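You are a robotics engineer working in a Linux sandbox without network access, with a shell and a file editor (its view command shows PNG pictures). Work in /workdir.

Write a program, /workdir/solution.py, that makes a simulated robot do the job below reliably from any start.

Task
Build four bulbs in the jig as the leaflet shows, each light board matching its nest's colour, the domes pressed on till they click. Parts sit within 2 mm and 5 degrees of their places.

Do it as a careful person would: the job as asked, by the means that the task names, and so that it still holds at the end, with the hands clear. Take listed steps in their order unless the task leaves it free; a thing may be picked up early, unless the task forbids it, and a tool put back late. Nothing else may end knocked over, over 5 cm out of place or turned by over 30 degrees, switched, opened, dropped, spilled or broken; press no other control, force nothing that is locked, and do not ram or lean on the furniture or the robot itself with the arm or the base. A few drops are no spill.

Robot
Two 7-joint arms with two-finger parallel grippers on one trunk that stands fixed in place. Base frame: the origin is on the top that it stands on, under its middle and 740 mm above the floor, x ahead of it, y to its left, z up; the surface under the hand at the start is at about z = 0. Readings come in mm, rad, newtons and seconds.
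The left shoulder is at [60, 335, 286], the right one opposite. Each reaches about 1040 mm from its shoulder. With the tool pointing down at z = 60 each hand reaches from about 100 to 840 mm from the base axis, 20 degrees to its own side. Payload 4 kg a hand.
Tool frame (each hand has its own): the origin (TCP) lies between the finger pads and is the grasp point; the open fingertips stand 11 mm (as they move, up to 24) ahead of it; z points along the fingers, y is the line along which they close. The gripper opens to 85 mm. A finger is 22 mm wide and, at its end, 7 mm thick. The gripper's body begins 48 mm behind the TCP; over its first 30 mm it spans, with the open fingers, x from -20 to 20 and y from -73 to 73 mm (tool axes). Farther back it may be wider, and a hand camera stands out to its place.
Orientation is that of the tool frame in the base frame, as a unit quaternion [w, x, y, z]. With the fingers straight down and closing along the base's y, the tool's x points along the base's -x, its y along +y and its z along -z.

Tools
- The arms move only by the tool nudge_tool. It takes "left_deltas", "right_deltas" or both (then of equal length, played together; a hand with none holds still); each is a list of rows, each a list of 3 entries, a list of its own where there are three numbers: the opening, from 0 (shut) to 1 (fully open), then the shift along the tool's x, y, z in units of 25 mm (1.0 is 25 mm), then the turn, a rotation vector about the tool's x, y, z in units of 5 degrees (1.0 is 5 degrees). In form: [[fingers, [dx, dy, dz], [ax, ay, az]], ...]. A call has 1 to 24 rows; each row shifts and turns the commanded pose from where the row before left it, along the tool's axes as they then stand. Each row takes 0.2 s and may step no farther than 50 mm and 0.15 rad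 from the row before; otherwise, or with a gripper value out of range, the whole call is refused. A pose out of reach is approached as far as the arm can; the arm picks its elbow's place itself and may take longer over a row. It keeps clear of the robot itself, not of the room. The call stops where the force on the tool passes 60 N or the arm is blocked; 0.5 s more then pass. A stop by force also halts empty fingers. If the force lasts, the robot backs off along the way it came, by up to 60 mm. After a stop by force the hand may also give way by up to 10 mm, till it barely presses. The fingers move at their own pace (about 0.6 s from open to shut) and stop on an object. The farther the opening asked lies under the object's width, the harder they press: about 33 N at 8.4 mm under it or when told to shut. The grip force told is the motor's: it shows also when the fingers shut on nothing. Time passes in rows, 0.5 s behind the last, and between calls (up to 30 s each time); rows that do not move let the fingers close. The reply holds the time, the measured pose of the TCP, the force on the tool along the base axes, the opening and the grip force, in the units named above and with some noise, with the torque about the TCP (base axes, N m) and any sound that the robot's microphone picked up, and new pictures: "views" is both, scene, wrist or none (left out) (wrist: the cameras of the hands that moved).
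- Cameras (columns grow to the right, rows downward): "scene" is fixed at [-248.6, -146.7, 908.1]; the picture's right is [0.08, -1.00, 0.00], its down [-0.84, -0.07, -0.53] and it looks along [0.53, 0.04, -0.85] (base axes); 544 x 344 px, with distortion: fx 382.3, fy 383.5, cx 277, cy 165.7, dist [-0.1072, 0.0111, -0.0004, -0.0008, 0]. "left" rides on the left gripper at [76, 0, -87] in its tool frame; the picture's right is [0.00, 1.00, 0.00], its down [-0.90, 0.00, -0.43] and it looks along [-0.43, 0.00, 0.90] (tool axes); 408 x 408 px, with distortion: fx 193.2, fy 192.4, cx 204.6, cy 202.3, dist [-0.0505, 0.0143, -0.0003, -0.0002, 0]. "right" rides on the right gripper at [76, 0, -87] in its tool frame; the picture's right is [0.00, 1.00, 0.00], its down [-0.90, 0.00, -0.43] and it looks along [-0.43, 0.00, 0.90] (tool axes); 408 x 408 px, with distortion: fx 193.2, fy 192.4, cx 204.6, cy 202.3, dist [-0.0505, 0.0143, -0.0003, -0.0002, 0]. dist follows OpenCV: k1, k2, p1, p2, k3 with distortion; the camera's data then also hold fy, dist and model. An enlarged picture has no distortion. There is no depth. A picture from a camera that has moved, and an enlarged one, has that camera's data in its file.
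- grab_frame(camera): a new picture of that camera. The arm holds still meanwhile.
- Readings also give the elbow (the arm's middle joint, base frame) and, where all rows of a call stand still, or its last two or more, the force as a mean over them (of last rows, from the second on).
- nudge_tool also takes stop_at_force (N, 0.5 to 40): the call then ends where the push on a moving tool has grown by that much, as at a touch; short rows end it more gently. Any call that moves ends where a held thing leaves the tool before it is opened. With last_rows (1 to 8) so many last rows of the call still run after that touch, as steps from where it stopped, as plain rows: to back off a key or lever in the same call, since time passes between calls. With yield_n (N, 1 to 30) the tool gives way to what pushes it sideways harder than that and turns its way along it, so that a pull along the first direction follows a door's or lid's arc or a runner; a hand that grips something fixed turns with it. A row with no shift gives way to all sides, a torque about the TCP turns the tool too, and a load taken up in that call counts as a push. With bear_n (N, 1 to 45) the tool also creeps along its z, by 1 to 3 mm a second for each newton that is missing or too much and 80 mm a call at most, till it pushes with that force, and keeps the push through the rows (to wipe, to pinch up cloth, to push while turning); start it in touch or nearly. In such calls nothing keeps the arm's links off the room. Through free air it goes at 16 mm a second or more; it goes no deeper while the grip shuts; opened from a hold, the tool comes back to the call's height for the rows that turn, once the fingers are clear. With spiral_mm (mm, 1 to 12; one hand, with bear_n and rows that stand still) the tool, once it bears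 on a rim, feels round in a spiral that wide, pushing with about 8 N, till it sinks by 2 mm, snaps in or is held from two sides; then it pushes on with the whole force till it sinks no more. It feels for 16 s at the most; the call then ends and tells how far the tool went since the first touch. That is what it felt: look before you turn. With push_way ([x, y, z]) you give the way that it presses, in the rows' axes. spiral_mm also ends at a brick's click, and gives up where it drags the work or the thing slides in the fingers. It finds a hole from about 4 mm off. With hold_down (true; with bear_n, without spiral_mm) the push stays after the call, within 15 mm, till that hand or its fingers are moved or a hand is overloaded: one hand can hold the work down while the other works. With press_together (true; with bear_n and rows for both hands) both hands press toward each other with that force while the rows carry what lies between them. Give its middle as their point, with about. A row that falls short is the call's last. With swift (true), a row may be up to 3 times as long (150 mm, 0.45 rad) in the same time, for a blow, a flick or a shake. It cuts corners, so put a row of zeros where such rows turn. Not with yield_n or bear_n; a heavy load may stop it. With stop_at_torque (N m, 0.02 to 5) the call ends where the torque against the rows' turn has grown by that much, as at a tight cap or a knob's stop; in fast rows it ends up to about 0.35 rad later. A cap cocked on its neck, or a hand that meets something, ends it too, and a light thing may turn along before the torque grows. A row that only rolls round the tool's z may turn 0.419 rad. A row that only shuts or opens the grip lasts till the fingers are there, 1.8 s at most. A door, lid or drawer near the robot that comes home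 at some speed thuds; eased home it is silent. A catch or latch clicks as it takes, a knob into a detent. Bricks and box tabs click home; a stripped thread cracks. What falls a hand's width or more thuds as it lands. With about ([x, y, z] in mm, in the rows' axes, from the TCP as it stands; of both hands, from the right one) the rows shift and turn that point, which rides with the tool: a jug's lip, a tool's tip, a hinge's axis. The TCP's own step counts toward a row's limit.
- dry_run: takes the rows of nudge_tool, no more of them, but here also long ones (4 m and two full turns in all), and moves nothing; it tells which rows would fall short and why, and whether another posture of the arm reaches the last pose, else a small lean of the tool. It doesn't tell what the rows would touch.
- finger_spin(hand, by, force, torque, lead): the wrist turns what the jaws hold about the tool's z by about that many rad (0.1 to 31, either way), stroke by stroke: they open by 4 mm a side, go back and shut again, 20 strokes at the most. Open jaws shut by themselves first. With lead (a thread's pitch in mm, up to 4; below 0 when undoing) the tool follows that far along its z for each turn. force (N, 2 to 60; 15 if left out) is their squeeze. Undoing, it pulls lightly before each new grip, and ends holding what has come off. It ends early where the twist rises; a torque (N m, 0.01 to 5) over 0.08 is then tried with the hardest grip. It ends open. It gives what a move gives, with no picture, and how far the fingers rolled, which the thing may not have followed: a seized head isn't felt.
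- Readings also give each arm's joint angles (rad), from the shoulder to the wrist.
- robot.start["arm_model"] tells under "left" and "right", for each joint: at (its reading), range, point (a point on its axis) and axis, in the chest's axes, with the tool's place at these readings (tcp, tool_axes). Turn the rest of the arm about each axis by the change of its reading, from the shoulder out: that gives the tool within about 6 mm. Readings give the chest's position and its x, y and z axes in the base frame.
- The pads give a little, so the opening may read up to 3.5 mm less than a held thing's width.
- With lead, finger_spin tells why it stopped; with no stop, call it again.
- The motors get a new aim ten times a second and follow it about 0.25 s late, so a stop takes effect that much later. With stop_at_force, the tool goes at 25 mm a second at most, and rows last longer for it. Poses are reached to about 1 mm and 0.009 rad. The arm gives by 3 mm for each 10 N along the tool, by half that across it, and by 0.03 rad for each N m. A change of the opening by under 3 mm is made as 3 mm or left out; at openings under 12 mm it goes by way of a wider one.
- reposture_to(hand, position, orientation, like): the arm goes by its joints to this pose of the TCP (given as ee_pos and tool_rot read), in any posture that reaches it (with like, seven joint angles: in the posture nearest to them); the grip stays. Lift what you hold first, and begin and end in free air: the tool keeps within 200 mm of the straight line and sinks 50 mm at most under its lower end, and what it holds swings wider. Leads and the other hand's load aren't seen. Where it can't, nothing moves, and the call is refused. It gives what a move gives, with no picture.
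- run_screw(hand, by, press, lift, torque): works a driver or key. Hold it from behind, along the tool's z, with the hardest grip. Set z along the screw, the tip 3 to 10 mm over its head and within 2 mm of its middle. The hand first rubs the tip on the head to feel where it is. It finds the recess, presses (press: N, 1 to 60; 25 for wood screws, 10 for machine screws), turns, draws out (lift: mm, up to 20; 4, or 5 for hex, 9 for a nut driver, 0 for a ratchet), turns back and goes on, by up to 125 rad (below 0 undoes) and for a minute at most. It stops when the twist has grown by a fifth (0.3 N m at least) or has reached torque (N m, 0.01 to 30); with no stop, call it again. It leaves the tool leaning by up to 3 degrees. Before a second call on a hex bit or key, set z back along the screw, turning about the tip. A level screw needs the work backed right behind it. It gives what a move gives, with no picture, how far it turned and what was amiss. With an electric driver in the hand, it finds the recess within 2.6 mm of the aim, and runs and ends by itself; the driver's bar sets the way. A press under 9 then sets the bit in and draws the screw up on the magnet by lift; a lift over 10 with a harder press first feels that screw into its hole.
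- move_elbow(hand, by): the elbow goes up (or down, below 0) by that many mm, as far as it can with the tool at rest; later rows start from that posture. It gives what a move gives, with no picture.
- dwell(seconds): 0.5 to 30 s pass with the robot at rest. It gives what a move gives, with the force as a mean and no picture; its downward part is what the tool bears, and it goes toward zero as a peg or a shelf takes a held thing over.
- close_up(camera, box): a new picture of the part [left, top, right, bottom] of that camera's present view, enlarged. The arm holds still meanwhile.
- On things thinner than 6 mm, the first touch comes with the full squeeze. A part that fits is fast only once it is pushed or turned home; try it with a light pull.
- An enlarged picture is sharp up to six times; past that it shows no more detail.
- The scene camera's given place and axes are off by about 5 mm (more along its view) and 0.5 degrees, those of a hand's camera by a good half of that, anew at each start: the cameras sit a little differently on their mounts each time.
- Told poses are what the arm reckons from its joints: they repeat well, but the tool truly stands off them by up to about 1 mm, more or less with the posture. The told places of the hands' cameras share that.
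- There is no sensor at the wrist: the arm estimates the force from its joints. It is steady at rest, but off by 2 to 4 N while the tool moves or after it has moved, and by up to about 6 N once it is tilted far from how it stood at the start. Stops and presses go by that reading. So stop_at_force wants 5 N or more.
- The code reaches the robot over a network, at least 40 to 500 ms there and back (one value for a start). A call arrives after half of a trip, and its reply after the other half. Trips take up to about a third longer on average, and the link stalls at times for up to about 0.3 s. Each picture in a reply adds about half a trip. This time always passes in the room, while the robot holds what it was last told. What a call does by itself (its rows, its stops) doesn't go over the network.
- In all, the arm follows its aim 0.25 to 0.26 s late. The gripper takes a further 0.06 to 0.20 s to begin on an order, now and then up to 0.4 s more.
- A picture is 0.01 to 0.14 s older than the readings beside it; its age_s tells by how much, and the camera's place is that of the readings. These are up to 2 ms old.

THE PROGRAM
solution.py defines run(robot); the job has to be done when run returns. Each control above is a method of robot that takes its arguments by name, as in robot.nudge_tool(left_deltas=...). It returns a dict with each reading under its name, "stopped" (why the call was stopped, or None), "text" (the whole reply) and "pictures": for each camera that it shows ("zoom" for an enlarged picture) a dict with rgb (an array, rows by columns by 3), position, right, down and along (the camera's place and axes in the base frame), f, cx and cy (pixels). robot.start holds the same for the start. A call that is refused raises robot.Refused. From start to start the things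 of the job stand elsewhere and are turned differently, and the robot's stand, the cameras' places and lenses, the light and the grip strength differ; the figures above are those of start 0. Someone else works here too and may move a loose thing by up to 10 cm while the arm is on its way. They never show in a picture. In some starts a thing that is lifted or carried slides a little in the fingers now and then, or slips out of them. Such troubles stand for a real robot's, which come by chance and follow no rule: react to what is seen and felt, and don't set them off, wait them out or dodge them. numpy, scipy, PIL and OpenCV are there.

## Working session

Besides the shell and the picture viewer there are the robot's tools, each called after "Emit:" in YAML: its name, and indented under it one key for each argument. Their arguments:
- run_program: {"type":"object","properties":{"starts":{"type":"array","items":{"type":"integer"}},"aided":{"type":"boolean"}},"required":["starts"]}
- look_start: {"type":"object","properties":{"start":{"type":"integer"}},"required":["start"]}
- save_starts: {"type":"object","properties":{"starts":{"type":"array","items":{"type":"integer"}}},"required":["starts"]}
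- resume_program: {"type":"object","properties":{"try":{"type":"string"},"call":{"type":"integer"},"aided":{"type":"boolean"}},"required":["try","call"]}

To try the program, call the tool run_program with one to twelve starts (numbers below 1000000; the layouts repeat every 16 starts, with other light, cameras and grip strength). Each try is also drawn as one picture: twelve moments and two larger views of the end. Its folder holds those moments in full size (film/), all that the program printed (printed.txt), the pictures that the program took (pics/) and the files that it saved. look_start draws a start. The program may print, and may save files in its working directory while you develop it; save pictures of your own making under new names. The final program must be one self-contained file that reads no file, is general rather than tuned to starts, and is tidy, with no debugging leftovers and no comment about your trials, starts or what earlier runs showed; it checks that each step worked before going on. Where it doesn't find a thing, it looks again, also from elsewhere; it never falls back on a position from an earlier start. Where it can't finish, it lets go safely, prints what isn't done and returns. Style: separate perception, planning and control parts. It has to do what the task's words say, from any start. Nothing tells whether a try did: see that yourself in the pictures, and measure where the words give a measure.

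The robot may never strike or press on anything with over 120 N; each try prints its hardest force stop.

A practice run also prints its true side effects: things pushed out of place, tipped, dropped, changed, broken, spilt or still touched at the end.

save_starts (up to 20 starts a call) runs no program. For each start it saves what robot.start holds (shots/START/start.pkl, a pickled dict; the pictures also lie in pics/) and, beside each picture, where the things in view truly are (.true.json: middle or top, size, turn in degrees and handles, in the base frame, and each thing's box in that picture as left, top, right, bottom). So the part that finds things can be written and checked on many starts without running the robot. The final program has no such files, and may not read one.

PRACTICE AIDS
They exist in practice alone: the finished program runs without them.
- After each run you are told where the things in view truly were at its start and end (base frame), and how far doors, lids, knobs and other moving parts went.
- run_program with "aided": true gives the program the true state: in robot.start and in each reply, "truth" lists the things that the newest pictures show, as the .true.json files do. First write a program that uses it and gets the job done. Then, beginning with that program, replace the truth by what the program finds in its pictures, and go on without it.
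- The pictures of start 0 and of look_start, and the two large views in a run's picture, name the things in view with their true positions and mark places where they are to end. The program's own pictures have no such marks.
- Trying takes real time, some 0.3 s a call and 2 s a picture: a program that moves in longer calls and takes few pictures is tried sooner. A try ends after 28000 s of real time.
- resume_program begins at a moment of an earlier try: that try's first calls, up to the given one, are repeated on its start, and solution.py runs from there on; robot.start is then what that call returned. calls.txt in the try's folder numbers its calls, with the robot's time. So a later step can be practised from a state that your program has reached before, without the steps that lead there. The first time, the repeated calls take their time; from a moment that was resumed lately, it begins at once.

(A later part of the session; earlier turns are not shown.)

```bash
cd /workdir && cat src/e_close.py src/f_kin.py
```

```text
# ======================================================================================
# Perception: close looks with a hand's camera
# ======================================================================================

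def hand_cover(view, tool, opening, held=None):
    """A test of which points the fingers, and a held part, hide from the hand's camera."""
    half, tip = opening / 2, fingertip_reach(opening)

    def hidden(points):
        sight = points[:, None] + (view.camera.pos - points)[:, None] * np.linspace(0, 0.7, 60)[:, None]
        x, y, z = np.moveaxis(tool.local(sight), -1, 0)
        beside = np.abs(y) - half
        covered = (np.abs(x) < FINGER_HALF_WIDTH + 1) & (z < tip + 1) & (beside > -0.7) & (beside < 9 + (tip - z) / 4)
        covered |= (np.abs(x) < 21) & (z < np.maximum(tip - 40 + 0.7 * np.minimum(beside, 0), -46))
        if held:
            for aside in (-1.2, 1.2):
                covered |= SHAPES[held.kind].contains(held.pose.local(sight + aside * tool.rot[:, 0]))
                covered |= SHAPES[held.kind].contains(held.pose.local(sight + aside * tool.rot[:, 1]))
        return covered.any(1)

    return hidden


def nest_row(x, y, angle):
    return [standing(*(np.array([x, y, 0]) + (k - 1.5) * NEST_PITCH * heading(angle))[:2], NEST_FLOOR)
            for k in range(4)]


def calibrate(views, nests):
    """Finds how the camera sits on its mount, and where the nests are, from views from several sides.

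    Returns the camera's correction, the nests' poses and the typical miss in mm.
    """
    along = nests[-1].pos - nests[0].pos
    guess = np.array([0, 0, 0, 0, 0, 0, *(nests[0].pos + along / 2)[:2], np.arctan2(along[1], along[0])])

    def correction(values):
        return Pose(values[:3], turn(values[3:6]))

    def misses(values):
        row, parts = nest_row(*values[6:]), []
        for view in views:
            view.camera = view.told @ correction(values)
        for view, k, local, found in sightings:
            miss = ((view.project(row[k].apply(local)) - found.pixels) * found.normals).sum(1)
            parts.append(miss / view.scale_at(row[k].pos))
        return np.concatenate(parts)

    def cost(values):
        return np.concatenate([misses(values) / 2.0, values[:3] / 2.5, values[3:6] / 0.005])

    for reach in (7.0, 2.0):
        sightings = []
        for view, (k, nest) in itertools.product(views, enumerate(nest_row(*guess[6:]))):
            view.camera = view.told @ correction(guess)
            if view.inside(view.project(nest.apply(SHAPES["nest"].height * UP)), margin=15):
                fit = fit_shape(view, SHAPES["nest"], nest, (X, Y), reach=reach, hidden=view.cover)
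                if fit.support > 0.35:
                    sightings.append((view, k, fit.pose.local(fit.found.points), fit.found))
        if len({id(view) for view, *_ in sightings}) < 2 or len(sightings) < 4:
            return None, nests, np.inf
        guess = least_squares(cost, guess, loss="soft_l1", f_scale=0.5, x_scale="jac").x
    return correction(guess), nest_row(*guess[6:]), float(np.sqrt(np.mean(misses(guess) ** 2)))


def sighting_of(known, parts):
    """The newest sighting of a part that was known, unless it has moved or fallen over."""
    return next((part for part in parts if part is not known and (part.kind, part.colour) == (known.kind, known.colour)
                 and flat_distance(part.middle, known.middle) < 20
                 and angle_between(part.pose.axis, known.pose.axis) < 0.6), None)


def moved_with(pose, before, after):
    """A pose that keeps its place on a part, when that is found to lie a little differently."""
    rot = turn_onto(before.pose.axis, after.pose.axis)
    return Pose(after.middle + rot @ (pose.pos - before.middle), rot @ pose.rot)


def fit_held(view, part, tool):
    """The pose of a part between the fingers."""
    shape = SHAPES[part.kind]
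    flat = fit_shape(view, shape, part.pose, (X, Y), reach=3, hidden=view.cover)
    free = fit_shape(view, shape, flat.pose, tool.rot.T, [tool.rot[:, 1]], hidden=view.cover)
    note("  held", *[f"{tool.rot.T @ (f.pose.pos - part.pose.pos)} tilt {np.degrees(tool.rot.T @ np.cross(part.pose.axis, f.pose.axis))[1]:.1f} sup {f.support:.2f};" for f in (flat, free)])
    return free.pose if part.kind == "housing" and angle_between(part.pose.axis, tool.axis) < 3.1 else flat.pose


def fit_seat(view, nest, hidden):
    """The pose of the nest's housing, or of the empty nest."""
    kind = "housing" if nest.holds else "nest"
    pose = nest.holds[kind].pose if nest.holds else nest.pose
    fit = fit_shape(view, SHAPES[kind], pose, (X, Y), reach=3, hidden=hidden)
    note("  seat", fit.pose.pos - pose.pos, f"sup {fit.support:.2f} n {len(fit.found.points) if fit.found else 0}")
    return fit.pose if fit.support > 0.35 else pose


def check_seated(view, nest, kind):
    part, shape = nest.holds[kind], SHAPES[kind]
    flat = fit_shape(view, shape, part.pose, (X, Y), reach=3, hidden=view.cover)
    free = fit_shape(view, shape, flat.pose, (X, Y, UP), (X, Y), hidden=view.cover)
    note("  placed", *[f"{f.pose.pos - nest.pose.pos - SEATS[kind].base * UP} tilt {np.degrees(f.pose.axis[:2])} sup {f.support:.2f};" for f in (flat, free)])
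    if flat.support > 0.4:
        part.pose = flat.pose


# ======================================================================================
# Planning: kinematics and clearances
# ======================================================================================

WRIST_TO_TCP = 310.0
TUCKED = np.array([0, 0, 0, 0.7, 0, 1.85, 0])


class Kinematics:
    """One arm's joints, for many postures at a time."""

    def __init__(self, model, chest):
        self.axes = unit(np.array(model["axis"], float))
        self.points = np.array(model["point"], float) + chest
        self.at = np.array(model["at"], float)
        self.limits = np.array(model["range"], float)
        self.tool = Pose(np.array(model["tcp"], float) + chest, np.array(model["tool_axes"], float).T)
        self.skews = [np.cross(np.eye(3), axis) for axis in self.axes]
        self.sense = np.sign(self.axes[0, 2])

    def forward(self, joints):
        """TCP places, tool axes, and a point and the direction of each joint's axis."""
        joints = np.atleast_2d(joints)
        rot, shift = np.tile(np.eye(3), (len(joints), 1, 1)), np.zeros((len(joints), 3))
        points, axes = np.empty((2, len(joints), 7, 3))
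        for i, (skew, point) in enumerate(zip(self.skews, self.points)):
            points[:, i], axes[:, i] = rot @ point + shift, rot @ self.axes[i]
            angle = (joints[:, i] - self.at[i])[:, None, None]
            rot = rot @ (np.eye(3) + np.sin(angle) * skew + (1 - np.cos(angle)) * (skew @ skew))
            shift = points[:, i] - rot @ point
        return rot @ self.tool.pos + shift, rot @ self.tool.rot, points, axes

    def pose(self, joints):
        pos, rot, _, _ = self.forward(joints)
        return Pose(pos[0], Rotation.from_matrix(rot[0]).as_matrix())

    def step(self, joints, pos, rot, free=np.ones(7)):
        """The least joint motion toward the tool poses, as the arm itself makes it; and the miss."""
        now, axes_now, points, axes = self.forward(joints)
        jacobian = np.concatenate([np.cross(axes, now[:, None] - points) / 1000, axes], 2) * free[:, None]
        twist = Rotation.from_matrix(rot @ axes_now.transpose(0, 2, 1)).as_rotvec()
        error = np.concatenate([(pos - now) / 1000, twist], 1)
        square = jacobian.transpose(0, 2, 1) @ jacobian + 1e-5 * np.eye(6)
        change = (jacobian @ np.linalg.solve(square, error[..., None]))[..., 0]
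        change /= np.maximum(1, np.abs(change).max(1, keepdims=True) / 0.4)
        return joints + change, np.linalg.norm(error, axis=1)

    def solve(self, pos, rot, swivel):
        """Elbow-up postures that reach the poses with the third joint at swivel, and whose each one is."""
        reach = pos - WRIST_TO_TCP * rot[:, :, 2] - self.points[0]
        joints = np.tile([0, 0.5, 0, 1.7, 0, 0.94, 0], (len(pos), 1))
        joints[:, 0] = self.sense * np.arctan2(reach[:, 1], reach[:, 0])
        seed = self.forward(joints)[1]
        joints[:, 6] = self.sense * (np.arctan2(rot[:, 1, 1], rot[:, 0, 1])
                                     - np.arctan2(seed[:, 1, 1], seed[:, 0, 1]))
        for i in range(15):
            joints[:, 2] = swivel * min(1, i / 7)
            joints, miss = self.step(joints, pos, rot, np.array([1, 1, 0, 1, 1, 1, 1.0]))
        flipped = joints * [1, 1, 1, 1, 1, -1, 1] + [0, 0, 0, 0, np.pi, 0, np.pi]
        joints, index = wrap(np.vstack([joints, flipped])), np.tile(np.arange(len(pos)), 2)
        fine = (miss[index] < 1e-3) & self.allows(joints) & (np.abs(joints[:, 4]) < 2.3)
        return joints[fine], index[fine]

    def follow(self, joints, start, end, rot):
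        """The postures after straight tool moves, and which of them stay within the joints' ranges."""
        fine = np.ones(len(joints), bool)
        for share in (0.2, 0.4, 0.6, 0.8, 1, 1, 1):
            joints, miss = self.step(joints, start + share * (end - start), rot)
            fine &= self.allows(joints)
        return joints, fine & (miss < 1e-3)

    def within(self, joints, margin):
        return ((joints > self.limits[:, 0] + margin) & (joints < self.limits[:, 1] - margin)).all(1)

    def allows(self, joints):
        """Which postures are fit for tool moves: off the joints' stops, and neither elbow nor wrist straight."""
        margin = np.array([0.1, 0.1, 0.1, 0.05, 0.1, 0.08, 0.12])
        return self.within(joints, margin) & (joints[:, 3] > 0.35) & (np.abs(joints[:, 5]) > 0.2)

    def links(self, joints):
        """Spheres (x, y, z, radius) round the upper arm and the forearm."""
        points = self.forward(joints)[2]
        shoulder, elbow, wrist = points[:, 1], points[:, 3], points[:, 5]
        chain = [(shoulder + s * (elbow - shoulder), r) for s, r in zip(np.linspace(0, 1, 8), UPPER_ARM_RADII)]
        chain += [(elbow + s * (wrist - elbow), 52) for s in np.linspace(0, 1, 7)[1:]]
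        return np.stack([np.column_stack([p, np.full(len(p), r)]) for p, r in chain], 1)

    def spheres(self, joints):
        """Spheres round the whole arm in one posture."""
        hand = np.vstack([HAND_SPHERES, (0, -30, -20, 40), (0, 30, -20, 40)])
        return np.vstack([self.links(joints)[0], place_spheres(hand, *self.forward(joints)[:2])[0]])


UPPER_ARM_RADII = (62, 58, 52, 50, 50, 52, 58, 60)


def finger_spheres(opening):
    """Points and spheres (x, y, z, radius) that outline the fingers, in the tool frame."""
    half, tip = opening / 2, fingertip_reach(opening)
    finger = [(x, half + y, tip - back, 0) for x in (-11, 0, 11)
              for y, back in ((0, 0), (7, 0), (0, 12), (8, 12), (0, 24), (10, 24))]
    knuckle = np.array([half + 18, tip - 50])
    hinge = np.array([55, -66 - opening / 5])
    for x in (-6, 6):
        finger += [(x, half + 9, tip - 35, 9), (x, *knuckle, 13), (x, *(knuckle + hinge) / 2, 14), (x, *hinge, 16)]
    finger = np.array(finger, float)
    return np.vstack([finger, finger * [1, -1, 1, 1]])


HAND_SPHERES = np.array(
    [(0, y, -69, 22) for y in (-22, 0, 22)] + [(0, 0, -112, 41), (0, 0, -148, 42)]
    + [(0, 0, z, 47) for z in (-185, -225, -265)] + [(81, 0, -94, 23), (52, 0, -110, 12), (-46, 0, -97, 25)]
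    + [(58, y, -150, 21) for y in (-28, 0, 28)], float)


def part_spheres(part):
    """Points round a part's rims, as spheres without a radius."""
    points = part.pose.apply(rim_points(part.kind, 8))
    return np.column_stack([points, np.zeros(len(points))])


def place_spheres(spheres, pos, rot):
    centres = np.einsum("nij,sj->nsi", rot, spheres[:, :3]) + pos[:, None]
    return np.concatenate([centres, np.broadcast_to(spheres[:, 3:], centres.shape[:2] + (1,))], 2)


def gap_between(spheres, others):
    """For each posture, the least gap between two sets of spheres."""
    apart = np.linalg.norm(spheres[..., None, :3] - others[..., None, :, :3], axis=-1)
    return (apart - spheres[..., None, 3] - others[..., None, :, 3]).min((-1, -2))


class Room:
    """The room round one arm, as a share of the margins wanted: 0 is a touch, 1 is enough."""
    HAND_MARGIN, LINK_MARGIN = 20.0, 50.0

    def __init__(self, bench, kinematics, other_arm, opening, spare=(), floor=None, load=None):
        """Without a floor the fingers may come close to things, as they have to in a grasp."""
        self.bench, self.kinematics, self.other_arm, self.floor = bench, kinematics, other_arm, floor
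        self.things = [part for part in bench.parts + bench.built if part not in spare]
        self.fingers = finger_spheres(opening)
        if load:
            self.fingers = np.vstack([self.fingers, part_spheres(load)])

    def gap(self, spheres, floor):
        points = spheres[..., :3]
        gaps = np.minimum(self.bench.to_tall(points), points[..., 2] - floor)
        low = points[..., 2] - spheres[..., 3] < 140
        if low.any():
            near = points[low]
            things = [part.distance(near) for part in self.things
                      if to_box(part.middle, near.min(0), near.max(0)) < 110]
            gaps[low] = np.minimum.reduce([gaps[low], self.bench.to_jig(near), self.bench.to_tray(near)] + things)
        return (gaps - spheres[..., 3]).min(-1)

    def for_hand(self, pos, rot):
        fingers, hand = place_spheres(self.fingers, pos, rot), place_spheres(HAND_SPHERES, pos, rot)
        if self.floor is None:
            return np.minimum(self.gap(fingers, -np.inf) / 8, self.gap(hand, 0.0) / self.HAND_MARGIN)
        return np.minimum(self.gap(fingers, self.floor), self.gap(hand, self.floor)) / self.HAND_MARGIN

    def for_links(self, joints):
        links = self.kinematics.links(joints)
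        hand = place_spheres(HAND_SPHERES, *self.kinematics.forward(joints)[:2])
        return np.minimum.reduce([
            self.gap(links[:, 3:], self.floor or 0.0), gap_between(hand, links[:, :6]) + 25,
            gap_between(np.hstack([links[:, 3:], hand]), self.other_arm) - 15]) / self.LINK_MARGIN

    def for_arm(self, joints):
        return np.minimum(self.for_links(joints), self.for_hand(*self.kinematics.forward(joints)[:2]))
```

```bash
cd /workdir && cat src/g_plan.py
```

```text
# ======================================================================================
# Planning: grips and set-downs
# ======================================================================================

@dataclass(frozen=True)
class Hold:
    """Where a part is pinched."""
    width: float        # across the part there
    pinch: float        # height of the pinch on the part
    inset: float        # how far in from the fingertips the pinch should lie
    aside: float        # how far off the pads' middle it may lie
    room: float = 0.0   # how far under the pinch the fingers may reach on an upright part
    pitch: int = 0      # how far the hand may lean on an upright part, in degrees


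@dataclass(frozen=True)
class Seat:
    """Where a part goes; heights count from the nest's floor."""
    base: float         # the part's base once it is in place
    rim: float          # the rim that it has to pass
    clear: float        # the fingers have to stay above this
    fall: float         # how far it may slide into place by itself


HOLDS = {
    "housing": Hold(width=52, pinch=55, inset=9, aside=0, room=20, pitch=48),
    "driver": Hold(width=20, pinch=27.5, inset=4, aside=6, room=20, pitch=48),
    "sink": Hold(width=40, pinch=11.5, inset=4.5, aside=6, room=7, pitch=48),
    "board": Hold(width=14, pinch=10.5, inset=5.5, aside=6, room=6.5, pitch=48),
    "dome": Hold(width=55, pinch=15.5, inset=9, aside=3, room=12, pitch=48),
}
UPSIDE_DOWN_HOLDS = {
    "housing": Hold(width=26, pinch=15, inset=9, aside=0),
    "driver": Hold(width=20, pinch=8, inset=9, aside=0),
    "sink": Hold(width=40, pinch=3, inset=7, aside=6),
    "board": Hold(width=34, pinch=0.8, inset=7, aside=6),
    "dome": Hold(width=55, pinch=14.5, inset=9, aside=0),
}
SEATS = {
    "housing": Seat(base=0, rim=22, clear=24, fall=3),
    "driver": Seat(base=14, rim=62, clear=63.5, fall=34),
    "sink": Seat(base=56, rim=62, clear=63, fall=3),
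    "board": Seat(base=67.3, rim=70, clear=71.3, fall=1),
    "dome": Seat(base=58, rim=62, clear=56, fall=2),
}
# Tilts at which a part may be let go on the table, each with the tilt that it then comes to rest at.
SET_DOWN_TILTS = {
    "housing": {0: 0, 74: 74, 180: 180},
    "driver": {0: 0, 90: 90},
    "sink": {0: 0, 45: 0, 90: 90, 180: 180},
    "board": {0: 0, 45: 0, 130: 130, 180: 180},
    "dome": {0: 0, 36: 0, 180: 180},
}
YAWS = np.arange(24) * np.pi / 12
STEEPEST_LEAN, LONGEST_DROP = np.radians(76), 35.0
RELEASE_GAP, SNAP_TRAVEL = 10.0, 2.0


@dataclass(eq=False)
class Load(Part):
    """A part in the tool frame, and how it is held."""
    hold: Hold = None

    def carried_by(self, tool):
        return Part(self.kind, tool @ self.pose, self.colour)


def hold_for(part):
    return (UPSIDE_DOWN_HOLDS if part.upside_down else HOLDS)[part.kind]


def as_load(part, tool):
    return Load(part.kind, tool.inverse() @ part.pose, part.colour, hold=hold_for(part))


def grips(part, floor):
    """The ways to pinch a part: for each pitch to its axis, the tool poses that do it."""
    hold, found = hold_for(part), {}
    pinch = part.pose.apply(hold.pinch * UP)
    room, least, most = (hold.room, 0, hold.pitch) if part.upright else (
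        pinch[2] - floor - 2, *((60, 180) if part.upside_down else (0, 96)))
    for pitch, yaw in itertools.product([p for p in range(-168, 181, 12) if least <= abs(p) <= most], YAWS):
        rot = part.pose.rot @ tool_axes(yaw, np.radians(pitch))
        dx, dy, dz = -rot[2]
        if abs(dy) > 0.3 or dz < np.cos(STEEPEST_LEAN):
            continue
        aside = min(hold.aside, 18 * abs(dx))
        corner = (FINGER_HALF_WIDTH - aside) * abs(dx) + (hold.width / 2 + 14) * abs(dy)
        inset = min(hold.inset, (room - corner) / dz)
        if inset > 3:
            pad = np.array([np.sign(dx) * aside, 0, fingertip_reach(hold.width) - inset])
            found.setdefault(pitch, []).append(Pose(pinch - rot @ pad, rot))
    return dict(sorted(found.items(), key=lambda entry: abs(entry[0])))


def drop_needed(load, tool, clear):
    """How far a tool pose has to be raised, so that the fingers stay above clear and the hand off the table."""
    fingers = tool.apply(finger_spheres(load.hold.width)[:, :3])[:, 2].min()
    hand = (tool.apply(HAND_SPHERES[:, :3])[:, 2] - HAND_SPHERES[:, 3]).min()
    return max(0.0, clear - fingers, 14 - hand)


def set_downs(load, spot, tilt):
    """The ways to set a load on a spot at this tilt: for each pitch of the hand, the tool poses."""
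    held_at = np.arctan2(-load.pose.axis[0], -load.pose.axis[2])
    for pitch in {round(wrap(held_at + sign * tilt), 6) for sign in (-1, 1)}:
        if abs(pitch) < STEEPEST_LEAN:
            rot = tool_axes(0, pitch)
            foot = np.append((rot @ load.middle)[:2], (part_spheres(load)[:, :3] @ rot[2]).min())
            yield [standing(*spot, yaw) @ Pose(-foot, rot) for yaw in YAWS]


# ======================================================================================
# Planning: stations, carries and paths
# ======================================================================================

SWIVELS = np.array([0.0, -0.7, 0.7, -1.4, 1.4])
LEAST_ROOM, CHECK_STEP = 0.35, 0.04
CLUTTER_HEIGHT, HOVER_GAP, PLUMB_RISE = 62.0, 32.0, 22.0


@dataclass
class Station:
    """A tool pose, the pose above it that it is approached from, and the arm's posture there."""
    tool: Pose
    hover: Pose
    joints: np.ndarray
    cost: float
    rest_tilt: float = 0.0

    @property
    def slant(self):
        return (self.hover.pos - self.tool.pos) * [1, 1, 0]


@dataclass
class Carry:
    """A plan to take a part to a nest or, without one, to a free spot on the table."""
    arm: object
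    part: Part
    nest: Nest
    opening: float
    pick: Station
    cost: float


def lean_cost(lean):
    return 3 * lean ** 2 + np.abs(lean)


def travel_cost(start, end):
    return 0.12 * np.abs(end - start).max(-1) + 0.1 * np.abs(end - start)[..., :6].max(-1)


def nearest(arm, stations):
    """The station that is cheapest from where the arm is now."""
    if not stations:
        raise Setback(f"the {arm.side} arm has no room there")
    return min(stations, key=lambda station: station.cost + travel_cost(arm.joints, station.joints))


class Planner:
    def __init__(self, bench, arms):
        self.bench, self.arms = bench, arms
        self.barred = []
        self.random = np.random.default_rng(0)

    def bar(self, arm, station):
        """Keeps a station that came to nothing, and those like it, out of later plans."""
        self.barred.append((arm, station.joints))

    def other(self, arm):
        return next(each for each in self.arms if each is not arm)

    def room(self, arm, opening, parked=True, **options):
        other = self.other(arm)
        spheres = other.kinematics.spheres(other.rest if parked else other.joints)
        return Room(self.bench, arm.kinematics, spheres, opening, **options)

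    def hover_height(self, point):
        """How high fingers and load have to be over a point before the arm swings."""
        tops = [part.pose.pos[2] + SHAPES[part.kind].height for part in self.bench.built
                if flat_distance(part.pose.pos, point) < 200]
        return max(tops + [CLUTTER_HEIGHT]) + HOVER_GAP

    def stations(self, arm, room, tools, lift=0.0, slant=0.0):
        """The stations, cheapest first, at which the arm can come down by lift to one of the tool poses.

        With a slant (a level shift for each pose) only the last of the way is plumb.
        """
        pos, rot = np.array([tool.pos for tool in tools]), np.array([tool.rot for tool in tools])
        knee, hover = pos + min(lift, PLUMB_RISE) * UP, pos + lift * UP + slant
        way = [pos, (pos + knee) / 2, knee, (2 * knee + hover) / 3, (knee + 2 * hover) / 3, hover] if lift else [pos]
        slack = np.min([room.for_hand(place, rot) for place in way], 0)
        index = np.repeat(np.flatnonzero(slack > LEAST_ROOM), len(SWIVELS))
        if not len(index):
            return []
        high, reached = arm.kinematics.solve(hover[index], rot[index], np.resize(SWIVELS, len(index)))
        free = np.ones(len(high), bool)
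        for barred_arm, joints in self.barred:
            free &= (barred_arm is not arm) | (np.abs(high - joints).max(1) > 0.45)
        index, high = index[reached[free]], high[free]
        if not len(index):
            return []
        low, followed = arm.kinematics.follow(high, hover[index], pos[index], rot[index])
        slack = np.min([slack[index], room.for_links(high), room.for_links(low)], 0)
        lean = np.arccos(np.clip(-rot[index, 2, 2], -1, 1))
        cost = 8 * np.maximum(1.2 - slack, 0) ** 2 + lean_cost(lean) + 0.25 * high[:, 2] ** 2
        cost += 5 * np.maximum(np.abs(high[:, 0]) - 1.9, 0)
        return [Station(tools[index[i]], Pose(hover[index[i]], rot[index[i]]), high[i], cost[i])
                for i in np.argsort(cost) if followed[i] and slack[i] > LEAST_ROOM]

    def picks(self, arm, part, tools, opening):
        """Stations for these grips: from straight above or, where room is short, from behind the hand."""
        lift = max(PLUMB_RISE, self.hover_height(part.middle) - part_spheres(part)[:, 2].min())
        room = self.room(arm, opening, spare=[part] + self.bench.stack_under(part))
        found = self.stations(arm, room, tools, lift)
        if not found or found[0].cost > 3:
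            back = np.array([-tool.axis * [1, 1, 0] for tool in tools])
            found += self.stations(arm, room, tools, lift, lift * back)
        return sorted(found, key=lambda station: station.cost)

    def seatings(self, arm, load, nest, spare=()):
        """Stations that set the load into a nest."""
        seat, found = SEATS[load.kind], []
        spot = nest.pose.pos + seat.base * UP
        room = self.room(arm, load.hold.width + RELEASE_GAP, spare=[*spare, *nest.holds.values()])
        for tools in set_downs(load, spot, 0.0) if load.hold is HOLDS[load.kind] else []:
            drop = drop_needed(load, tools[0], nest.pose.pos[2] + seat.clear)
            if drop < seat.fall:
                found += self.stations(arm, room, [tool.shifted(drop * UP) for tool in tools],
                                       self.hover_height(spot) - spot[2] - drop)
        return found

    def asides(self, arm, load, spare=()):
        """Stations, cheapest first, that set the load on a free spot of the table, as upright as may be."""
        room, found = self.room(arm, load.hold.width + RELEASE_GAP, spare=spare), []
        for (tilt, rest_tilt), (rank, spot) in itertools.product(
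                np.radians(list(SET_DOWN_TILTS[load.kind].items())), enumerate(self.free_spots(spare))):
            for tools in set_downs(load, spot, tilt):
                drop = drop_needed(load, tools[0], 1.5)
                extra = 0.2 * rank + 7 * rest_tilt + 0.1 * drop + 0.5 * (tilt - rest_tilt)
                steady = tilt == rest_tilt and (rest_tilt > 0 or load.kind in ("housing", "driver"))
                if drop < (3 if steady else LONGEST_DROP) and all(extra < other.cost for other in found[8:9]):
                    tools = [tool.shifted(drop * UP) for tool in tools]
                    for station in self.stations(arm, room, tools, self.hover_height(spot) - drop):
                        found.append(replace(station, cost=station.cost + extra, rest_tilt=rest_tilt))
                    found.sort(key=lambda station: station.cost)
        return found

    def free_spots(self, spare):
        """The roomiest spots on the table that both arms reach well."""
        spots = grid(np.arange(0, 700, 20), np.arange(-500, 400, 20), [0])
        gaps = [self.bench.to_tall(spots + 60 * UP) - 70, self.bench.to_jig(spots), self.bench.to_tray(spots),
                self.bench.from_edge(spots) - 50]
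        gaps += [part.distance(spots + 10 * UP) for part in self.bench.parts if part not in spare]
        for arm, farthest in zip(self.arms, (650, 850)):
            reach = np.linalg.norm(spots[:, :2] - arm.kinematics.points[0, :2], axis=1)
            gaps += [reach - 200, farthest - reach]
        gaps, found = np.min(gaps, 0), []
        while len(found) < 4 and gaps.max() > 35:
            found.append(spots[gaps.argmax()])
            gaps[np.linalg.norm(spots - found[-1], axis=1) < 100] = 0
        return found

    def carries(self, part, nests):
        """The cheapest carry of a part to each of these nests (None is the table) that it can be taken to."""
        best, places = {}, {}
        for (pitch, tools), gap, arm in itertools.product(
                grips(part, self.bench.floor_at(part.middle)).items(), (14, 8), self.arms):
            extra = 0.15 * (14 - gap) + 0.4 * (arm is not self.arms[0])
            least = extra + (2 * lean_cost(np.radians(pitch)) if part.upright else 0)
            open_to_better = [nest for nest in nests if nest not in best or best[nest].cost > least + 0.3]
            opening = hold_for(part).width + gap
            picks = self.picks(arm, part, tools, opening)[:20] if open_to_better else []
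            for nest in open_to_better if picks else []:
                if (key := (pitch, arm, nest)) not in places:
                    load = as_load(part, picks[0].tool)
                    places[key] = self.seatings(arm, load, nest, [part]) if nest else self.asides(arm, load, [part])
                for pick, place in itertools.product(picks, places[key][:20]):
                    cost = extra + pick.cost + place.cost
                    cost += travel_cost(arm.joints, pick.joints) + travel_cost(pick.joints, place.joints)
                    if nest not in best or cost < best[nest].cost:
                        best[nest] = Carry(arm, part, nest, opening, pick, cost)
        return sorted(best.values(), key=lambda carry: carry.cost)

    def best_aside(self, arm, nests):
        """Where to put the load down on the table, so that it can best be taken on to one of the nests."""
        options = []
        for station in self.asides(arm, arm.load):
            if len(options) < 6 and all(differ(station.tool, other.tool, 20, 0.7) for other in options):
                part = settled(arm.load.carried_by(station.tool), station.rest_tilt)
                onward = [] if part.upside_down else self.carries(part, nests[:1])
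                station.cost += min([carry.cost for carry in onward] + [8])
                options.append(station)
        return nearest(arm, options)

    def presses(self, arm, nest, top):
        """Stations at which the shut fingertips stand on a point over a nest."""
        tools = [Pose(top + fingertip_reach(0) * UP, tool_axes(yaw)) for yaw in YAWS]
        room = self.room(arm, 0, spare=nest.holds.values())
        return self.stations(arm, room, tools, self.hover_height(top) - top[2])

    def viewpoints(self, arm, point, distance, floor=CLUTTER_HEIGHT):
        """Stations from which the hand's camera has a clear sight of a point, from so far."""
        seen_at = arm.mount.apply(distance * unit(np.array([0, -0.2, 1])))
        tools = []
        for yaw, pitch in itertools.product(YAWS, (0, -0.35, 0.35, -0.7, 0.7)):
            tool = Pose(point - tool_axes(yaw, pitch) @ seen_at, tool_axes(yaw, pitch))
            sight = np.linspace(tool.apply(arm.mount.pos), point, 25)
            if (self.bench.to_tall(sight) > np.linspace(20, 0, 25)).all():
                tools.append(tool)
        return self.stations(arm, self.room(arm, FULL_OPENING, floor=floor), tools) if tools else []

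    def parking(self, arm):
        """A posture high above the other arm's work, pointing along the wall."""
        along = self.bench.wall.rot[:, 0]
        along = along * np.sign(along @ self.bench.leaflet.pos + along @ self.bench.jig.pos)
        return np.array([arm.kinematics.sense * np.arctan2(along[1], along[0]), 0, 0, 0.45, 0, 0.6, 0])

    def path(self, arm, goal, floor):
        """Postures that lead the arm, with its load, to the goal in straight joint moves."""
        room = self.room(arm, arm.opening, parked=False, floor=floor, load=arm.load)
        nodes = np.vstack([arm.joints, goal, self.detours(arm, goal)])
        for margin, steepness, rounds in ((0.9, 1.0, 0), (0.9, 0.3, 60), (0.6, 0.2, 100), (0.35, 0.1, 200)):
            is_clear = clearance_test(room, nodes[:2], margin, steepness)
            targets = nodes[self.random.integers(len(nodes), size=rounds)] + self.random.normal(0, 0.4, (rounds, 7))
            if route := shortest_route(nodes, is_clear) or explored_route(nodes[:2], targets, is_clear):
                return [joints for a, b in zip(route, route[1:]) for joints in pieces(a, b, 0.9, 6)]
        raise Setback(f"no clear path for the {arm.side} arm")

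    def detours(self, arm, goal):
        """Postures to go by: raised, shifted aside and tucked up."""
        shifts = np.array([z * UP for z in (40, 110, 220)] + [90 * heading(a) + 50 * UP for a in YAWS[::3]])
        bases = np.repeat([arm.joints, goal, (arm.joints + goal) / 2], len(shifts), 0)
        pos, rot = arm.kinematics.forward(bases)[:2]
        joints, fine = arm.kinematics.follow(bases, pos, pos + np.tile(shifts, (3, 1)), rot)
        tucked = [[base[0], *posture[1:6], roll] for base in (arm.joints, goal, arm.rest)
                  for posture in (arm.rest, TUCKED) for roll in (arm.joints[6], goal[6])]
        return np.vstack([joints[fine], tucked])


def clearance_test(room, ends, margin, steepness):
    """A test of which postures keep this margin; near an end that has less room, it grows with the distance."""
    slack = room.for_arm(ends)

    def is_clear(joints):
        rising = slack - 0.1 + steepness * np.abs(joints[:, None] - ends)[..., :6].max(2)
        return (room.for_arm(joints) >= np.minimum(margin, rising.min(1))) & room.kinematics.within(joints, 0.03)

    return is_clear


def shortest_route(nodes, is_clear):
    """The shortest clear route from the first to the second of these postures by way of the others, or none."""
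    usable = is_clear(nodes)
    lengths = (travel_cost(nodes[:, None], nodes) + 0.1) * usable * usable[:, None]
    checked = set()
    while len(checked) < 150:
        before, route = dijkstra(lengths, indices=0, return_predecessors=True)[1], [1]
        while route[0] > 0:
            route.insert(0, int(before[route[0]]))
        if route[0] != 0:
            break
        unchecked = [edge for edge in zip(route, route[1:]) if edge not in checked]
        if not unchecked:
            return list(nodes[route])
        a, b = unchecked[0]
        checked.add((a, b))
        if not is_clear(pieces(nodes[a], nodes[b], CHECK_STEP, 7)).all():
            lengths[a, b] = lengths[b, a] = 0
    return []


def explored_route(ends, targets, is_clear):
    """Grows a tree of clear moves from each of two postures toward the targets, till they meet; or none."""
    def grow(tree, target):
        branch = min(tree, key=lambda each: np.linalg.norm(each[-1] - target))
        way = pieces(branch[-1], target, CHECK_STEP, 7)
        reached = np.append(is_clear(way), False).argmin()
        if reached == len(way) or reached > 4:
            branch = branch + [target if reached == len(way) else way[reached - 3]]
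            tree.append(branch)
        return branch

    trees = [[[end]] for end in ends]
    for k, target in enumerate(targets):
        first = grow(trees[k % 2], target)
        second = grow(trees[1 - k % 2], first[-1])
        if second[-1] is first[-1]:
            route = (first + second[-2::-1])[::-1 if k % 2 else 1]
            return shortest_route(np.vstack([ends, *route[1:-1]]), is_clear) or route
    return []


def pieces(start, end, longest, counted):
    """Evenly spaced postures up to end, no more than longest apart in the first counted joints."""
    count = 1 + int(np.abs(end - start)[:counted].max() / longest)
    return np.linspace(start, end, count + 1)[1:]
```

```bash
cd /workdir && cat src/h_arm.py src/i_job.py
```

```text
# ======================================================================================
# Control: one arm, its gripper and its camera
# ======================================================================================

class Arm:
    """Moves one arm, and keeps the pose that it was told to take (aim) beside the measured one."""
    ROW_SHIFT, ROW_TURN, ROWS = 30.0, 0.1, 24
    TOUCH, SQUEEZE = 8.0, 8.0

    def __init__(self, robot, side, readings):
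        self.robot, self.side, self.readings = robot, side, readings
        self.kinematics = Kinematics(robot.start["arm_model"][side], np.array(readings["chest position"], float))
        self.aim = self.pose
        self.opening = FULL_OPENING
        self.lens = robot.start["pictures"][side]
        self.mount = self.pose.inverse() @ camera_frame(self.lens)
        self.correction, self.tint, self.load = None, None, None
        self.rest = self.tucked()

    def reading(self, name):
        return np.array(self.readings[f"{self.side}_{name}"], float)

    @property
    def pose(self):
        return Pose(self.reading("ee_pos"), Rotation.from_quat(np.roll(self.reading("tool_rot"), -1)).as_matrix())

    @property
    def joints(self):
        return self.reading("joint angles")

    @property
    def width(self):
        return float(self.reading("width"))

    @property
    def held(self):
        """The load where it is now, in the base frame."""
        return self.load and self.load.carried_by(self.pose)

    def tucked(self):
        """A posture with the upper arm upright and the hand drawn in, toward where it is now."""
        reach = self.pose.pos - self.kinematics.points[0]
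        bearing = self.kinematics.sense * np.arctan2(reach[1], reach[0])
        return np.append(bearing, TUCKED[1:])

    def call(self, control, **arguments):
        try:
            reply = getattr(self.robot, control)(**arguments)
        except self.robot.Refused as refusal:
            raise Setback(f"{control} was refused: {refusal}") from refusal
        self.readings.update(reply)
        return reply

    def rows_to(self, targets, step):
        rows, pose = [], self.aim
        for target in targets:
            shift = target.pos - pose.pos
            twist = Rotation.from_matrix(pose.rot.T @ target.rot).as_rotvec()
            count = max(1, int(np.ceil(max(np.linalg.norm(shift) / step, np.linalg.norm(twist) / self.ROW_TURN))))
            for i in range(count):
                along = shift @ pose.rot @ turn(twist * i / count) / count
                rows.append([self.opening / FULL_OPENING, (along / 25).tolist(),
                             (np.degrees(twist) / count / 5).tolist()])
            pose = target
        return rows

    def glide(self, *targets, step=ROW_SHIFT, **options):
        """Moves the tool in straight lines; returns the last reply."""
        rows = self.rows_to(targets, step)
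        for first in range(0, len(rows), self.ROWS):
            reply = self.call("nudge_tool", **{f"{self.side}_deltas": rows[first:first + self.ROWS]}, **options)
            if reply["stopped"]:
                self.aim = self.pose
                break
        else:
            self.aim = targets[-1]
        self.check_load()
        return reply

    def feel_to(self, *targets, step=5.0):
        """Glides until the tool touches something; returns whether it did."""
        return bool(self.glide(*targets, step=step, stop_at_force=self.TOUCH)["stopped"])

    def aim_for(self, pose):
        """The aim that brings the measured pose to this one, with the arm's present lag."""
        now = self.pose
        return Pose(pose.pos + self.aim.pos - now.pos, pose.rot @ now.rot.T @ self.aim.rot)

    def swing(self, joints, pose=None, splits=2):
        """Goes by the joints to a posture, in shorter stretches if need be; pose is the exact tool pose there."""
        pose = pose or self.kinematics.pose(joints)
        try:
            reply = self.call("reposture_to", hand=self.side, position=pose.pos.tolist(), like=joints.tolist(),
                              orientation=np.roll(Rotation.from_matrix(pose.rot).as_quat(), 1).tolist())
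        except Setback:
            if not splits:
                raise
            note("  refused", self.joints, joints)
            self.swing((self.joints + joints) / 2, None, splits - 1)
            return self.swing(joints, pose, splits - 1)
        arrived = not reply["stopped"] and not differ(self.pose, pose, 6, 0.06)
        self.aim = pose if arrived else self.pose
        self.check_load()
        if not arrived or np.abs(self.joints - joints).max() > 0.5:
            raise Setback(f"the {self.side} arm didn't arrive: {reply['stopped']}")

    def set_opening(self, opening):
        if abs(opening - self.opening) > 0.5:
            self.opening = float(np.clip(opening, 0, FULL_OPENING))
            self.glide(self.aim)

    def grasp(self, part):
        """Shuts the fingers on a part that stands between them."""
        self.set_opening(hold_for(part).width - self.SQUEEZE)
        self.load = as_load(part, self.pose)
        self.load.pose.pos[1] -= self.load.pose.apply(self.load.hold.pinch * UP)[1]
        self.check_load()

    def release(self):
        """Opens the fingers; returns the part where it was let go."""
        part, width, self.load = self.held, self.load.hold.width, None
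        self.set_opening(width + RELEASE_GAP)
        return part

    def check_load(self):
        """The fingers' opening tells whether the load is still between them."""
        if self.load and not -4.5 < self.width - self.load.hold.width < 2.5:
            part, self.load = self.held, None
            raise Lost(part, f"the {part.kind} isn't in the {self.side} hand: the fingers are at {self.width:.1f} mm")

    def picture(self, box):
        reply = self.call("close_up", camera=self.side, box=[int(round(v)) for v in box])
        view = View(reply["pictures"]["zoom"], self.correction)
        view.cover = hand_cover(view, self.pose, self.width)
        return view if self.tint is None else sort_colours(view, self.tint)

    def look_at(self, point, half):
        """An enlarged picture of what lies within half mm of point."""
        local = (self.pose @ self.mount).local(point)
        size = self.lens["rgb"].shape[0]
        pixel = self.lens["f"] * local[:2] / local[2] + [self.lens["cx"], self.lens["cy"]]
        half = np.clip(self.lens["f"] * half / local[2], size / 12, size / 2)
        pixel = np.clip(pixel, half, size - half)
        return self.picture([*(pixel - half), *(pixel + half)])


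# ======================================================================================
# The job: getting about, and finding things
# ======================================================================================

SURVEY_SPOTS, SURVEY_HEIGHT = ((450, -250), (630, -380), (240, -110), (170, 130)), 330.0
FINGER_FREE_BOXES = ((0, 0, 228, 228), (180, 0, 408, 228))


class Mover:
    """Takes the arms from place to place, one at a time, with the other one out of the way."""

    def __init__(self, planner):
        self.planner = planner

    def travel(self, arm, joints, floor, pose=None):
        path = self.planner.path(arm, joints, floor)
        for via in path[:-1]:
            arm.swing(via)
        arm.swing(path[-1], pose)

    def park(self, arm, floor=CLUTTER_HEIGHT):
        if np.abs(arm.joints - arm.rest)[:6].max() > 0.15:
            self.travel(arm, np.append(arm.rest[:6], arm.joints[6]), floor)

    def go(self, arm, station, floor=CLUTTER_HEIGHT):
        """Swings the arm to a station's upper pose."""
        self.park(self.planner.other(arm), floor)
        try:
            self.travel(arm, station.joints, floor, station.hover)
        except Setback:
            self.planner.bar(arm, station)
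            raise

    def rise(self, arm, slant=0.0):
        """Lifts the hand till fingers and load are clear of the things on the table."""
        spheres = np.vstack([finger_spheres(arm.opening)] + ([part_spheres(arm.load)] if arm.load else []))
        lift = self.planner.hover_height(arm.pose.pos) - arm.pose.apply(spheres[:, :3])[:, 2].min()
        if lift > 3:
            arm.glide(arm.aim.shifted(min(lift, PLUMB_RISE) * UP), arm.aim.shifted(lift * UP + slant), step=15)


class Scout:
    """Finds the things on the bench with the hands' cameras."""

    def __init__(self, planner, mover):
        self.planner, self.mover, self.bench, self.arms = planner, mover, planner.bench, planner.arms
        self.facings = itertools.cycle(np.radians([135, 0, 225, 90, 315, 180, 45, 270]))

    def prepare(self):
        """Learns where everything is, and how the cameras sit."""
        right, left = self.arms
        views = self.survey(right)
        for arm in self.arms:
            arm.rest = self.planner.parking(arm)
        close_views, poses = self.calibrate(right)
        for view in views:
            view.camera = view.told @ right.correction
        find_bench(views, self.bench)
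        along = poses[-1].pos - poses[0].pos
        self.bench.jig = standing(*(poses[0].pos + along / 2)[:2], 0, np.arctan2(along[1], along[0]))
        self.bench.nests = [Nest(pose, self.read_label(k, views + close_views)) for k, pose in enumerate(poses)]
        take_stock(self.bench, views)
        note("stock", [n.colour for n in self.bench.nests], *[f"\n   {p.kind} {p.colour or ''} {p.middle} {np.degrees(p.tilt):.0f} {p.score:.2f}" for p in self.bench.parts])
        views, _ = self.calibrate(left)
        left.tint = table_tint(views + [View(left.lens)])

    def survey(self, arm):
        """Looks down on the table from high up, if need be from more sides, till jig and leaflet are found."""
        pictures, floor = [], SURVEY_HEIGHT - 60
        for each in self.arms:
            each.glide(each.aim.shifted(60 * UP))
        for yaw in np.radians([135, 90, -45]):
            for spot in SURVEY_SPOTS:
                tool = Pose(np.array([*spot, SURVEY_HEIGHT]), tool_axes(yaw))
                stations = self.planner.stations(arm, self.planner.room(arm, FULL_OPENING, floor=floor), [tool])
                with suppress(Setback):
                    self.mover.go(arm, nearest(arm, [s for s in stations if abs(s.joints[2]) < 0.1] or stations), floor)
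                    pictures += [arm.picture(box) for box in FINGER_FREE_BOXES]
            if pictures:
                arm.tint = table_tint(pictures)
                find_bench([sort_colours(view, arm.tint) for view in pictures], self.bench)
            if self.bench.jig and self.bench.leaflet:
                return pictures
        raise Setback("the jig and the leaflet can't be found")

    def calibrate(self, arm):
        """Looks at the nests from several sides, to learn their places and how the camera sits."""
        middle, along, views, sides = self.bench.jig.apply(30 * UP), self.bench.jig.rot[:, 0], [], []
        for distance in (250, 215, 235, 200, 260, 220, 240):
            stations = [station for station in self.planner.viewpoints(arm, middle, distance)
                        if all(angle_between(station.tool.rot[:, 1], side) > 1.2 for side in sides[-2:])]
            with suppress(Setback):
                self.mover.go(arm, nearest(arm, stations))
                sides.append(arm.pose.rot[:, 1])
                views.append(arm.look_at(middle, 130))
            if len(views) >= 3:
                correction, poses, miss = calibrate(views, nest_row(*middle[:2], np.arctan2(along[1], along[0])))
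                note("calib", arm.side, correction and (correction.pos, np.degrees(Rotation.from_matrix(correction.rot).as_rotvec())), miss, poses[0].pos, poses[3].pos)
                if miss < 0.6:
                    arm.correction = correction
                    return views, poses
        raise Setback(f"the {arm.side} camera can't make out the nests")

    def read_label(self, k, views):
        """The colour of nest k's label; where the views don't tell, it is looked at from nearer by."""
        for _ in range(4):
            if colour := label_colour(views, self.bench.jig, k):
                return colour
            with suppress(Setback):
                views = [self.view_of(self.bench.jig.apply(label_points(k).mean(0)), 220, self.arms[:1])]
        raise Setback(f"the colour of nest {k + 1} can't be read")

    def view_of(self, point, distance, arms=None, half=None):
        """A new picture of a point, taken from another side each time as far as may be."""
        facing = heading(next(self.facings))
        options = [(station.cost + travel_cost(arm.joints, station.joints) + 0.3 * station.tool.rot[:, 0] @ facing,
                    arm, station) for arm in arms or self.arms
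                   for station in self.planner.viewpoints(arm, point, distance)]
        if not options:
            raise Setback("no camera can get a sight of that spot")
        _, arm, station = min(options, key=lambda option: option[0])
        arm.set_opening(FULL_OPENING)
        self.mover.go(arm, station)
        return arm.look_at(point, half or distance / 2)

    def look_round(self, point):
        """Takes stock of what lies round a point."""
        with suppress(Setback):
            take_stock(self.bench, [self.view_of(point * [1, 1, 0], 330)])
            note("look round", point, [f"{p.kind} {p.middle} {np.degrees(p.tilt):.0f} {p.score:.2f}" for p in self.bench.parts if flat_distance(p.middle, point) < 200])

    def lookouts(self, near):
        """Spots that cover the table twice over, the nearest ones to a point first."""
        spots = [near]
        for shift in (0, 110):
            points = grid(np.arange(-220, 1000, 220) + shift, np.arange(-770, 450, 220) + shift, [0])
            points = points[(self.bench.from_edge(points) > 0) & (self.bench.to_tall(points + 10 * UP) > 0)]
            spots += sorted(points, key=lambda point: flat_distance(point, near))
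        return spots


# ======================================================================================
# The job: handling one part
# ======================================================================================

class Handler:
    """Takes parts, puts them in their places and checks that they are there."""

    def __init__(self, planner, mover, scout):
        self.planner, self.mover, self.scout, self.bench = planner, mover, scout, planner.bench

    def take(self, carry):
        """Looks at the part from above, grasps it where it truly is, and lifts it."""
        arm, planned = carry.arm, carry.part
        arm.set_opening(carry.opening)
        self.mover.go(arm, carry.pick)
        self.bench.parts.remove(planned)
        take_stock(self.bench, [arm.look_at(planned.middle, 75)])
        part = sighting_of(planned, self.bench.parts)
        if not part:
            self.planner.bar(arm, carry.pick)
            raise Lost(planned, f"the {planned.kind} isn't where it was")
        tool = moved_with(carry.pick.tool, planned, part)
        note("  seen", part.middle - planned.middle, f"score {part.score:.2f}")
        stations = self.planner.picks(arm, part, [tool], carry.opening)
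        if differ(tool, carry.pick.tool, 15, 0.3) or not stations or stations[0].cost > carry.pick.cost + 2:
            raise Setback(f"the {part.kind} needs another grip")
        self.bench.parts.remove(part)
        try:
            if arm.feel_to(stations[0].hover, tool.shifted(PLUMB_RISE * UP), tool):
                raise Lost(part, f"the fingers met something on the way to the {part.kind}")
            arm.grasp(part)
            note("  grasped", f"width {arm.width:.1f} force {arm.reading('grip_force'):.0f}", "lag", arm.pose.pos - arm.aim.pos)
        except Setback:
            self.planner.bar(arm, carry.pick)
            arm.set_opening(max(carry.opening, arm.width + 4))
            raise
        finally:
            self.mover.rise(arm, stations[0].slant)

    def sight_seat(self, arm, nest):
        """Sees the load and its seat in one picture; returns the tool pose that lets it go there."""
        seat, held = SEATS[arm.load.kind], arm.held
        view = arm.look_at(held.middle - 8 * UP, 50)
        held.pose = fit_held(view, held, arm.pose)
        arm.load.pose = arm.pose.inverse() @ held.pose
        under = fit_seat(view, nest, hand_cover(view, arm.pose, arm.width, held))
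        upright = turn_onto(held.pose.axis, UP) @ arm.pose.rot
        tool = Pose(under.pos + seat.base * UP - upright @ arm.load.pose.pos, upright)
        return tool.shifted(drop_needed(arm.load, tool, nest.pose.pos[2] + seat.clear) * UP)

    def seat(self, arm, nest):
        """Lowers the load into its seat, and lets it go."""
        kind = arm.load.kind
        seat = SEATS[kind]
        self.mover.go(arm, nearest(arm, self.planner.seatings(arm, arm.load, nest)))
        rim = nest.pose.pos[2] + seat.rim
        for _ in range(3):
            if arm.feel_to(arm.aim.shifted((rim + 14 - arm.held.pose.pos[2]) * UP)):
                raise Setback(f"the {kind} met something over its nest")
            tool = self.sight_seat(arm, nest)
            base = (tool @ arm.load.pose).pos[2]
            ready = tool.shifted(max(3, rim + 5 - base) * UP)
            arm.feel_to(arm.aim_for(ready))
            touched = arm.feel_to(arm.aim_for(ready.shifted(-2.5 * UP)), arm.aim_for(tool.shifted(-0.7 * UP)), step=2.5)
            proud = arm.pose.pos[2] - tool.pos[2]
            note("  down", "touched", touched, "end", arm.pose.pos - tool.pos, "F", arm.reading("force"))
            if proud < 0.4 * (rim - base) + 1 or not touched:
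                break
        else:
            raise Setback(f"the {kind} doesn't go into its seat")
        part = arm.release()
        part.pose = Pose(part.pose.pos * [1, 1, 0] + (nest.pose.pos[2] + seat.base) * UP, np.eye(3))
        nest.holds[kind] = part
        self.mover.rise(arm)
        check_seated(arm.look_at(part.middle, 48), nest, kind)

    def press(self, arm, nest):
        """Presses the dome down with the shut fingertips till it clicks."""
        top = nest.holds["housing"].pose.pos + (SEATS["dome"].base - SNAP_TRAVEL + SHAPES["dome"].height) * UP
        arm.set_opening(0)
        station = nearest(arm, self.planner.presses(arm, nest, top))
        self.mover.go(arm, station)
        arm.feel_to(station.tool.shifted(5 * UP))
        free = arm.reading("force")[2]
        for _ in range(16):
            reply = arm.glide(arm.aim.shifted(-2 * UP))
            if reply.get("heard") or reply["stopped"] or arm.reading("force")[2] - free > 36:
                break
        note("  press", reply.get("heard"), arm.reading("force")[2] - free, arm.pose.pos - station.tool.pos)
        self.mover.rise(arm)

    def set_aside(self, arm, nests):
        """Puts the load down on a free spot of the table."""
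        station = self.planner.best_aside(arm, nests)
        note("  aside", station.tool.pos, f"lean {np.degrees(angle_between(station.tool.axis, -UP)):.0f} rest {np.degrees(station.rest_tilt):.0f} cost {station.cost:.1f}")
        self.mover.go(arm, station)
        if not arm.feel_to(station.tool.shifted(8 * UP)):
            arm.feel_to(arm.aim_for(station.tool.shifted(-0.5 * UP)), step=2.5)
        self.bench.parts.insert(0, settled(arm.release(), station.rest_tilt))
        self.mover.rise(arm)


# ======================================================================================
# The job: the leaflet's steps
# ======================================================================================

STEPS = ("housing", "driver", "sink", "board", "dome")
TRIES_PER_STEP, COSTLIEST_CARRY = 18, 7.0


class Job:
    def __init__(self, robot):
        readings = dict(robot.start)
        self.arms = [Arm(robot, side, readings) for side in ("right", "left")]
        self.bench = Bench([arm.kinematics.points[0, :2] for arm in self.arms])
        self.planner = Planner(self.bench, self.arms)
        self.mover = Mover(self.planner)
        self.scout = Scout(self.planner, self.mover)
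        self.handler = Handler(self.planner, self.mover, self.scout)

    def open_nests(self, kind):
        return [nest for nest in self.bench.nests if len(nest.holds) == STEPS.index(kind)]

    def candidates(self, kind):
        """The surest parts for this step, one for each open nest at most, with the nests that they may go to."""
        nests, found = self.open_nests(kind), []
        for colour in sorted({nest.colour for nest in nests}) if kind == "board" else [None]:
            wanted = [nest for nest in nests if colour in (None, nest.colour)]
            parts = [part for part in self.bench.parts if (part.kind, part.colour) == (kind, colour)]
            found += [(part, wanted) for part in parts[:len(wanted)]]
        return found

    def next_carry(self, kind):
        """A carry to a nest, the part with the least choice first; else one that makes a part easier to take."""
        candidates = self.candidates(kind)
        options = list(filter(None, (self.planner.carries(part, nests) for part, nests in candidates)))
        if easy := [carries for carries in options if carries[0].cost < COSTLIEST_CARRY]:
            return max(easy, key=lambda carries: carries[-1].cost - carries[0].cost - 3 * len(carries))[0]
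        direct = min((carries[0] for carries in options), key=lambda carry: carry.cost, default=None)
        for part, _ in candidates:
            for aside in self.planner.carries(part, [None]):
                return direct if direct and direct.cost < aside.cost + 4 else aside
        neighbours = [other for part, _ in candidates for other in self.bench.parts
                      if other is not part and flat_distance(other.middle, part.middle) < 80]
        return direct or next((carry for other in neighbours for carry in self.planner.carries(other, [None])), None)

    def carry_out(self, carry):
        arm, kind = carry.arm, carry.part.kind
        note(kind, carry.part.middle, f"tilt {np.degrees(carry.part.tilt):.0f}", arm.side, carry.nest and self.bench.nests.index(carry.nest), f"cost {carry.cost:.1f} lean {np.degrees(angle_between(carry.pick.tool.axis, -UP)):.0f} slant {np.linalg.norm(carry.pick.slant):.0f}")
        self.handler.take(carry)
        if not carry.nest:
            self.handler.set_aside(arm, self.open_nests(kind))
            return
        self.handler.seat(arm, carry.nest)
        if kind == "dome":
            self.handler.press(arm, carry.nest)

    def step(self, kind):
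        """Gives every nest that is ready for it a part of this kind."""
        self.planner.barred.clear()
        lookouts = self.scout.lookouts(self.bench.jig.pos)
        for _ in range(TRIES_PER_STEP):
            while lookouts and len(self.candidates(kind)) < len(self.open_nests(kind)):
                self.bench.tumbled.add(kind)
                self.scout.look_round(lookouts.pop(0))
            if not self.candidates(kind):
                return
            try:
                if carry := self.next_carry(kind):
                    self.carry_out(carry)
                    continue
                note("NO CARRY", kind, [p.middle for p, _ in self.candidates(kind)])
                self.planner.barred.clear()
                part, _ = self.candidates(kind)[0]
                self.bench.parts.remove(part)
                raise Lost(part, f"there is no way to grasp the {kind} as it seems to lie")
            except Setback as setback:
                note("SETBACK", setback)
                self.free_hands()
                if isinstance(setback, Lost):
                    self.bench.tumbled.add(setback.part.kind)
                    lookouts = self.scout.lookouts(setback.part.middle)
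                    self.scout.look_round(lookouts.pop(0))

    def free_hands(self):
        """Lifts the hands clear of everything, and puts down what they hold."""
        for arm, _ in itertools.product(self.arms, range(3)):
            with suppress(Setback):
                self.mover.rise(arm)
                if arm.load:
                    self.handler.set_aside(arm, self.open_nests(arm.load.kind))

    def undone(self):
        return [f"bulb {k + 1} lacks its {', '.join(STEPS[len(nest.holds):])}"
                for k, nest in enumerate(self.bench.nests) if len(nest.holds) < len(STEPS)]


def run(robot):
    job = Job(robot)
    DEV["job"] = job
    try:
        job.scout.prepare()
    except Setback as setback:
        print(f"No bulb is built: {setback}.")
        return
    for kind in STEPS:
        job.step(kind)
    job.free_hands()
    for arm in job.arms:
        with suppress(Setback):
            job.mover.park(arm)
    note("end", [len(nest.holds) for nest in job.bench.nests])
    print(f"Not done: {'; '.join(job.undone())}." if job.undone() else "Four bulbs are built.")
```

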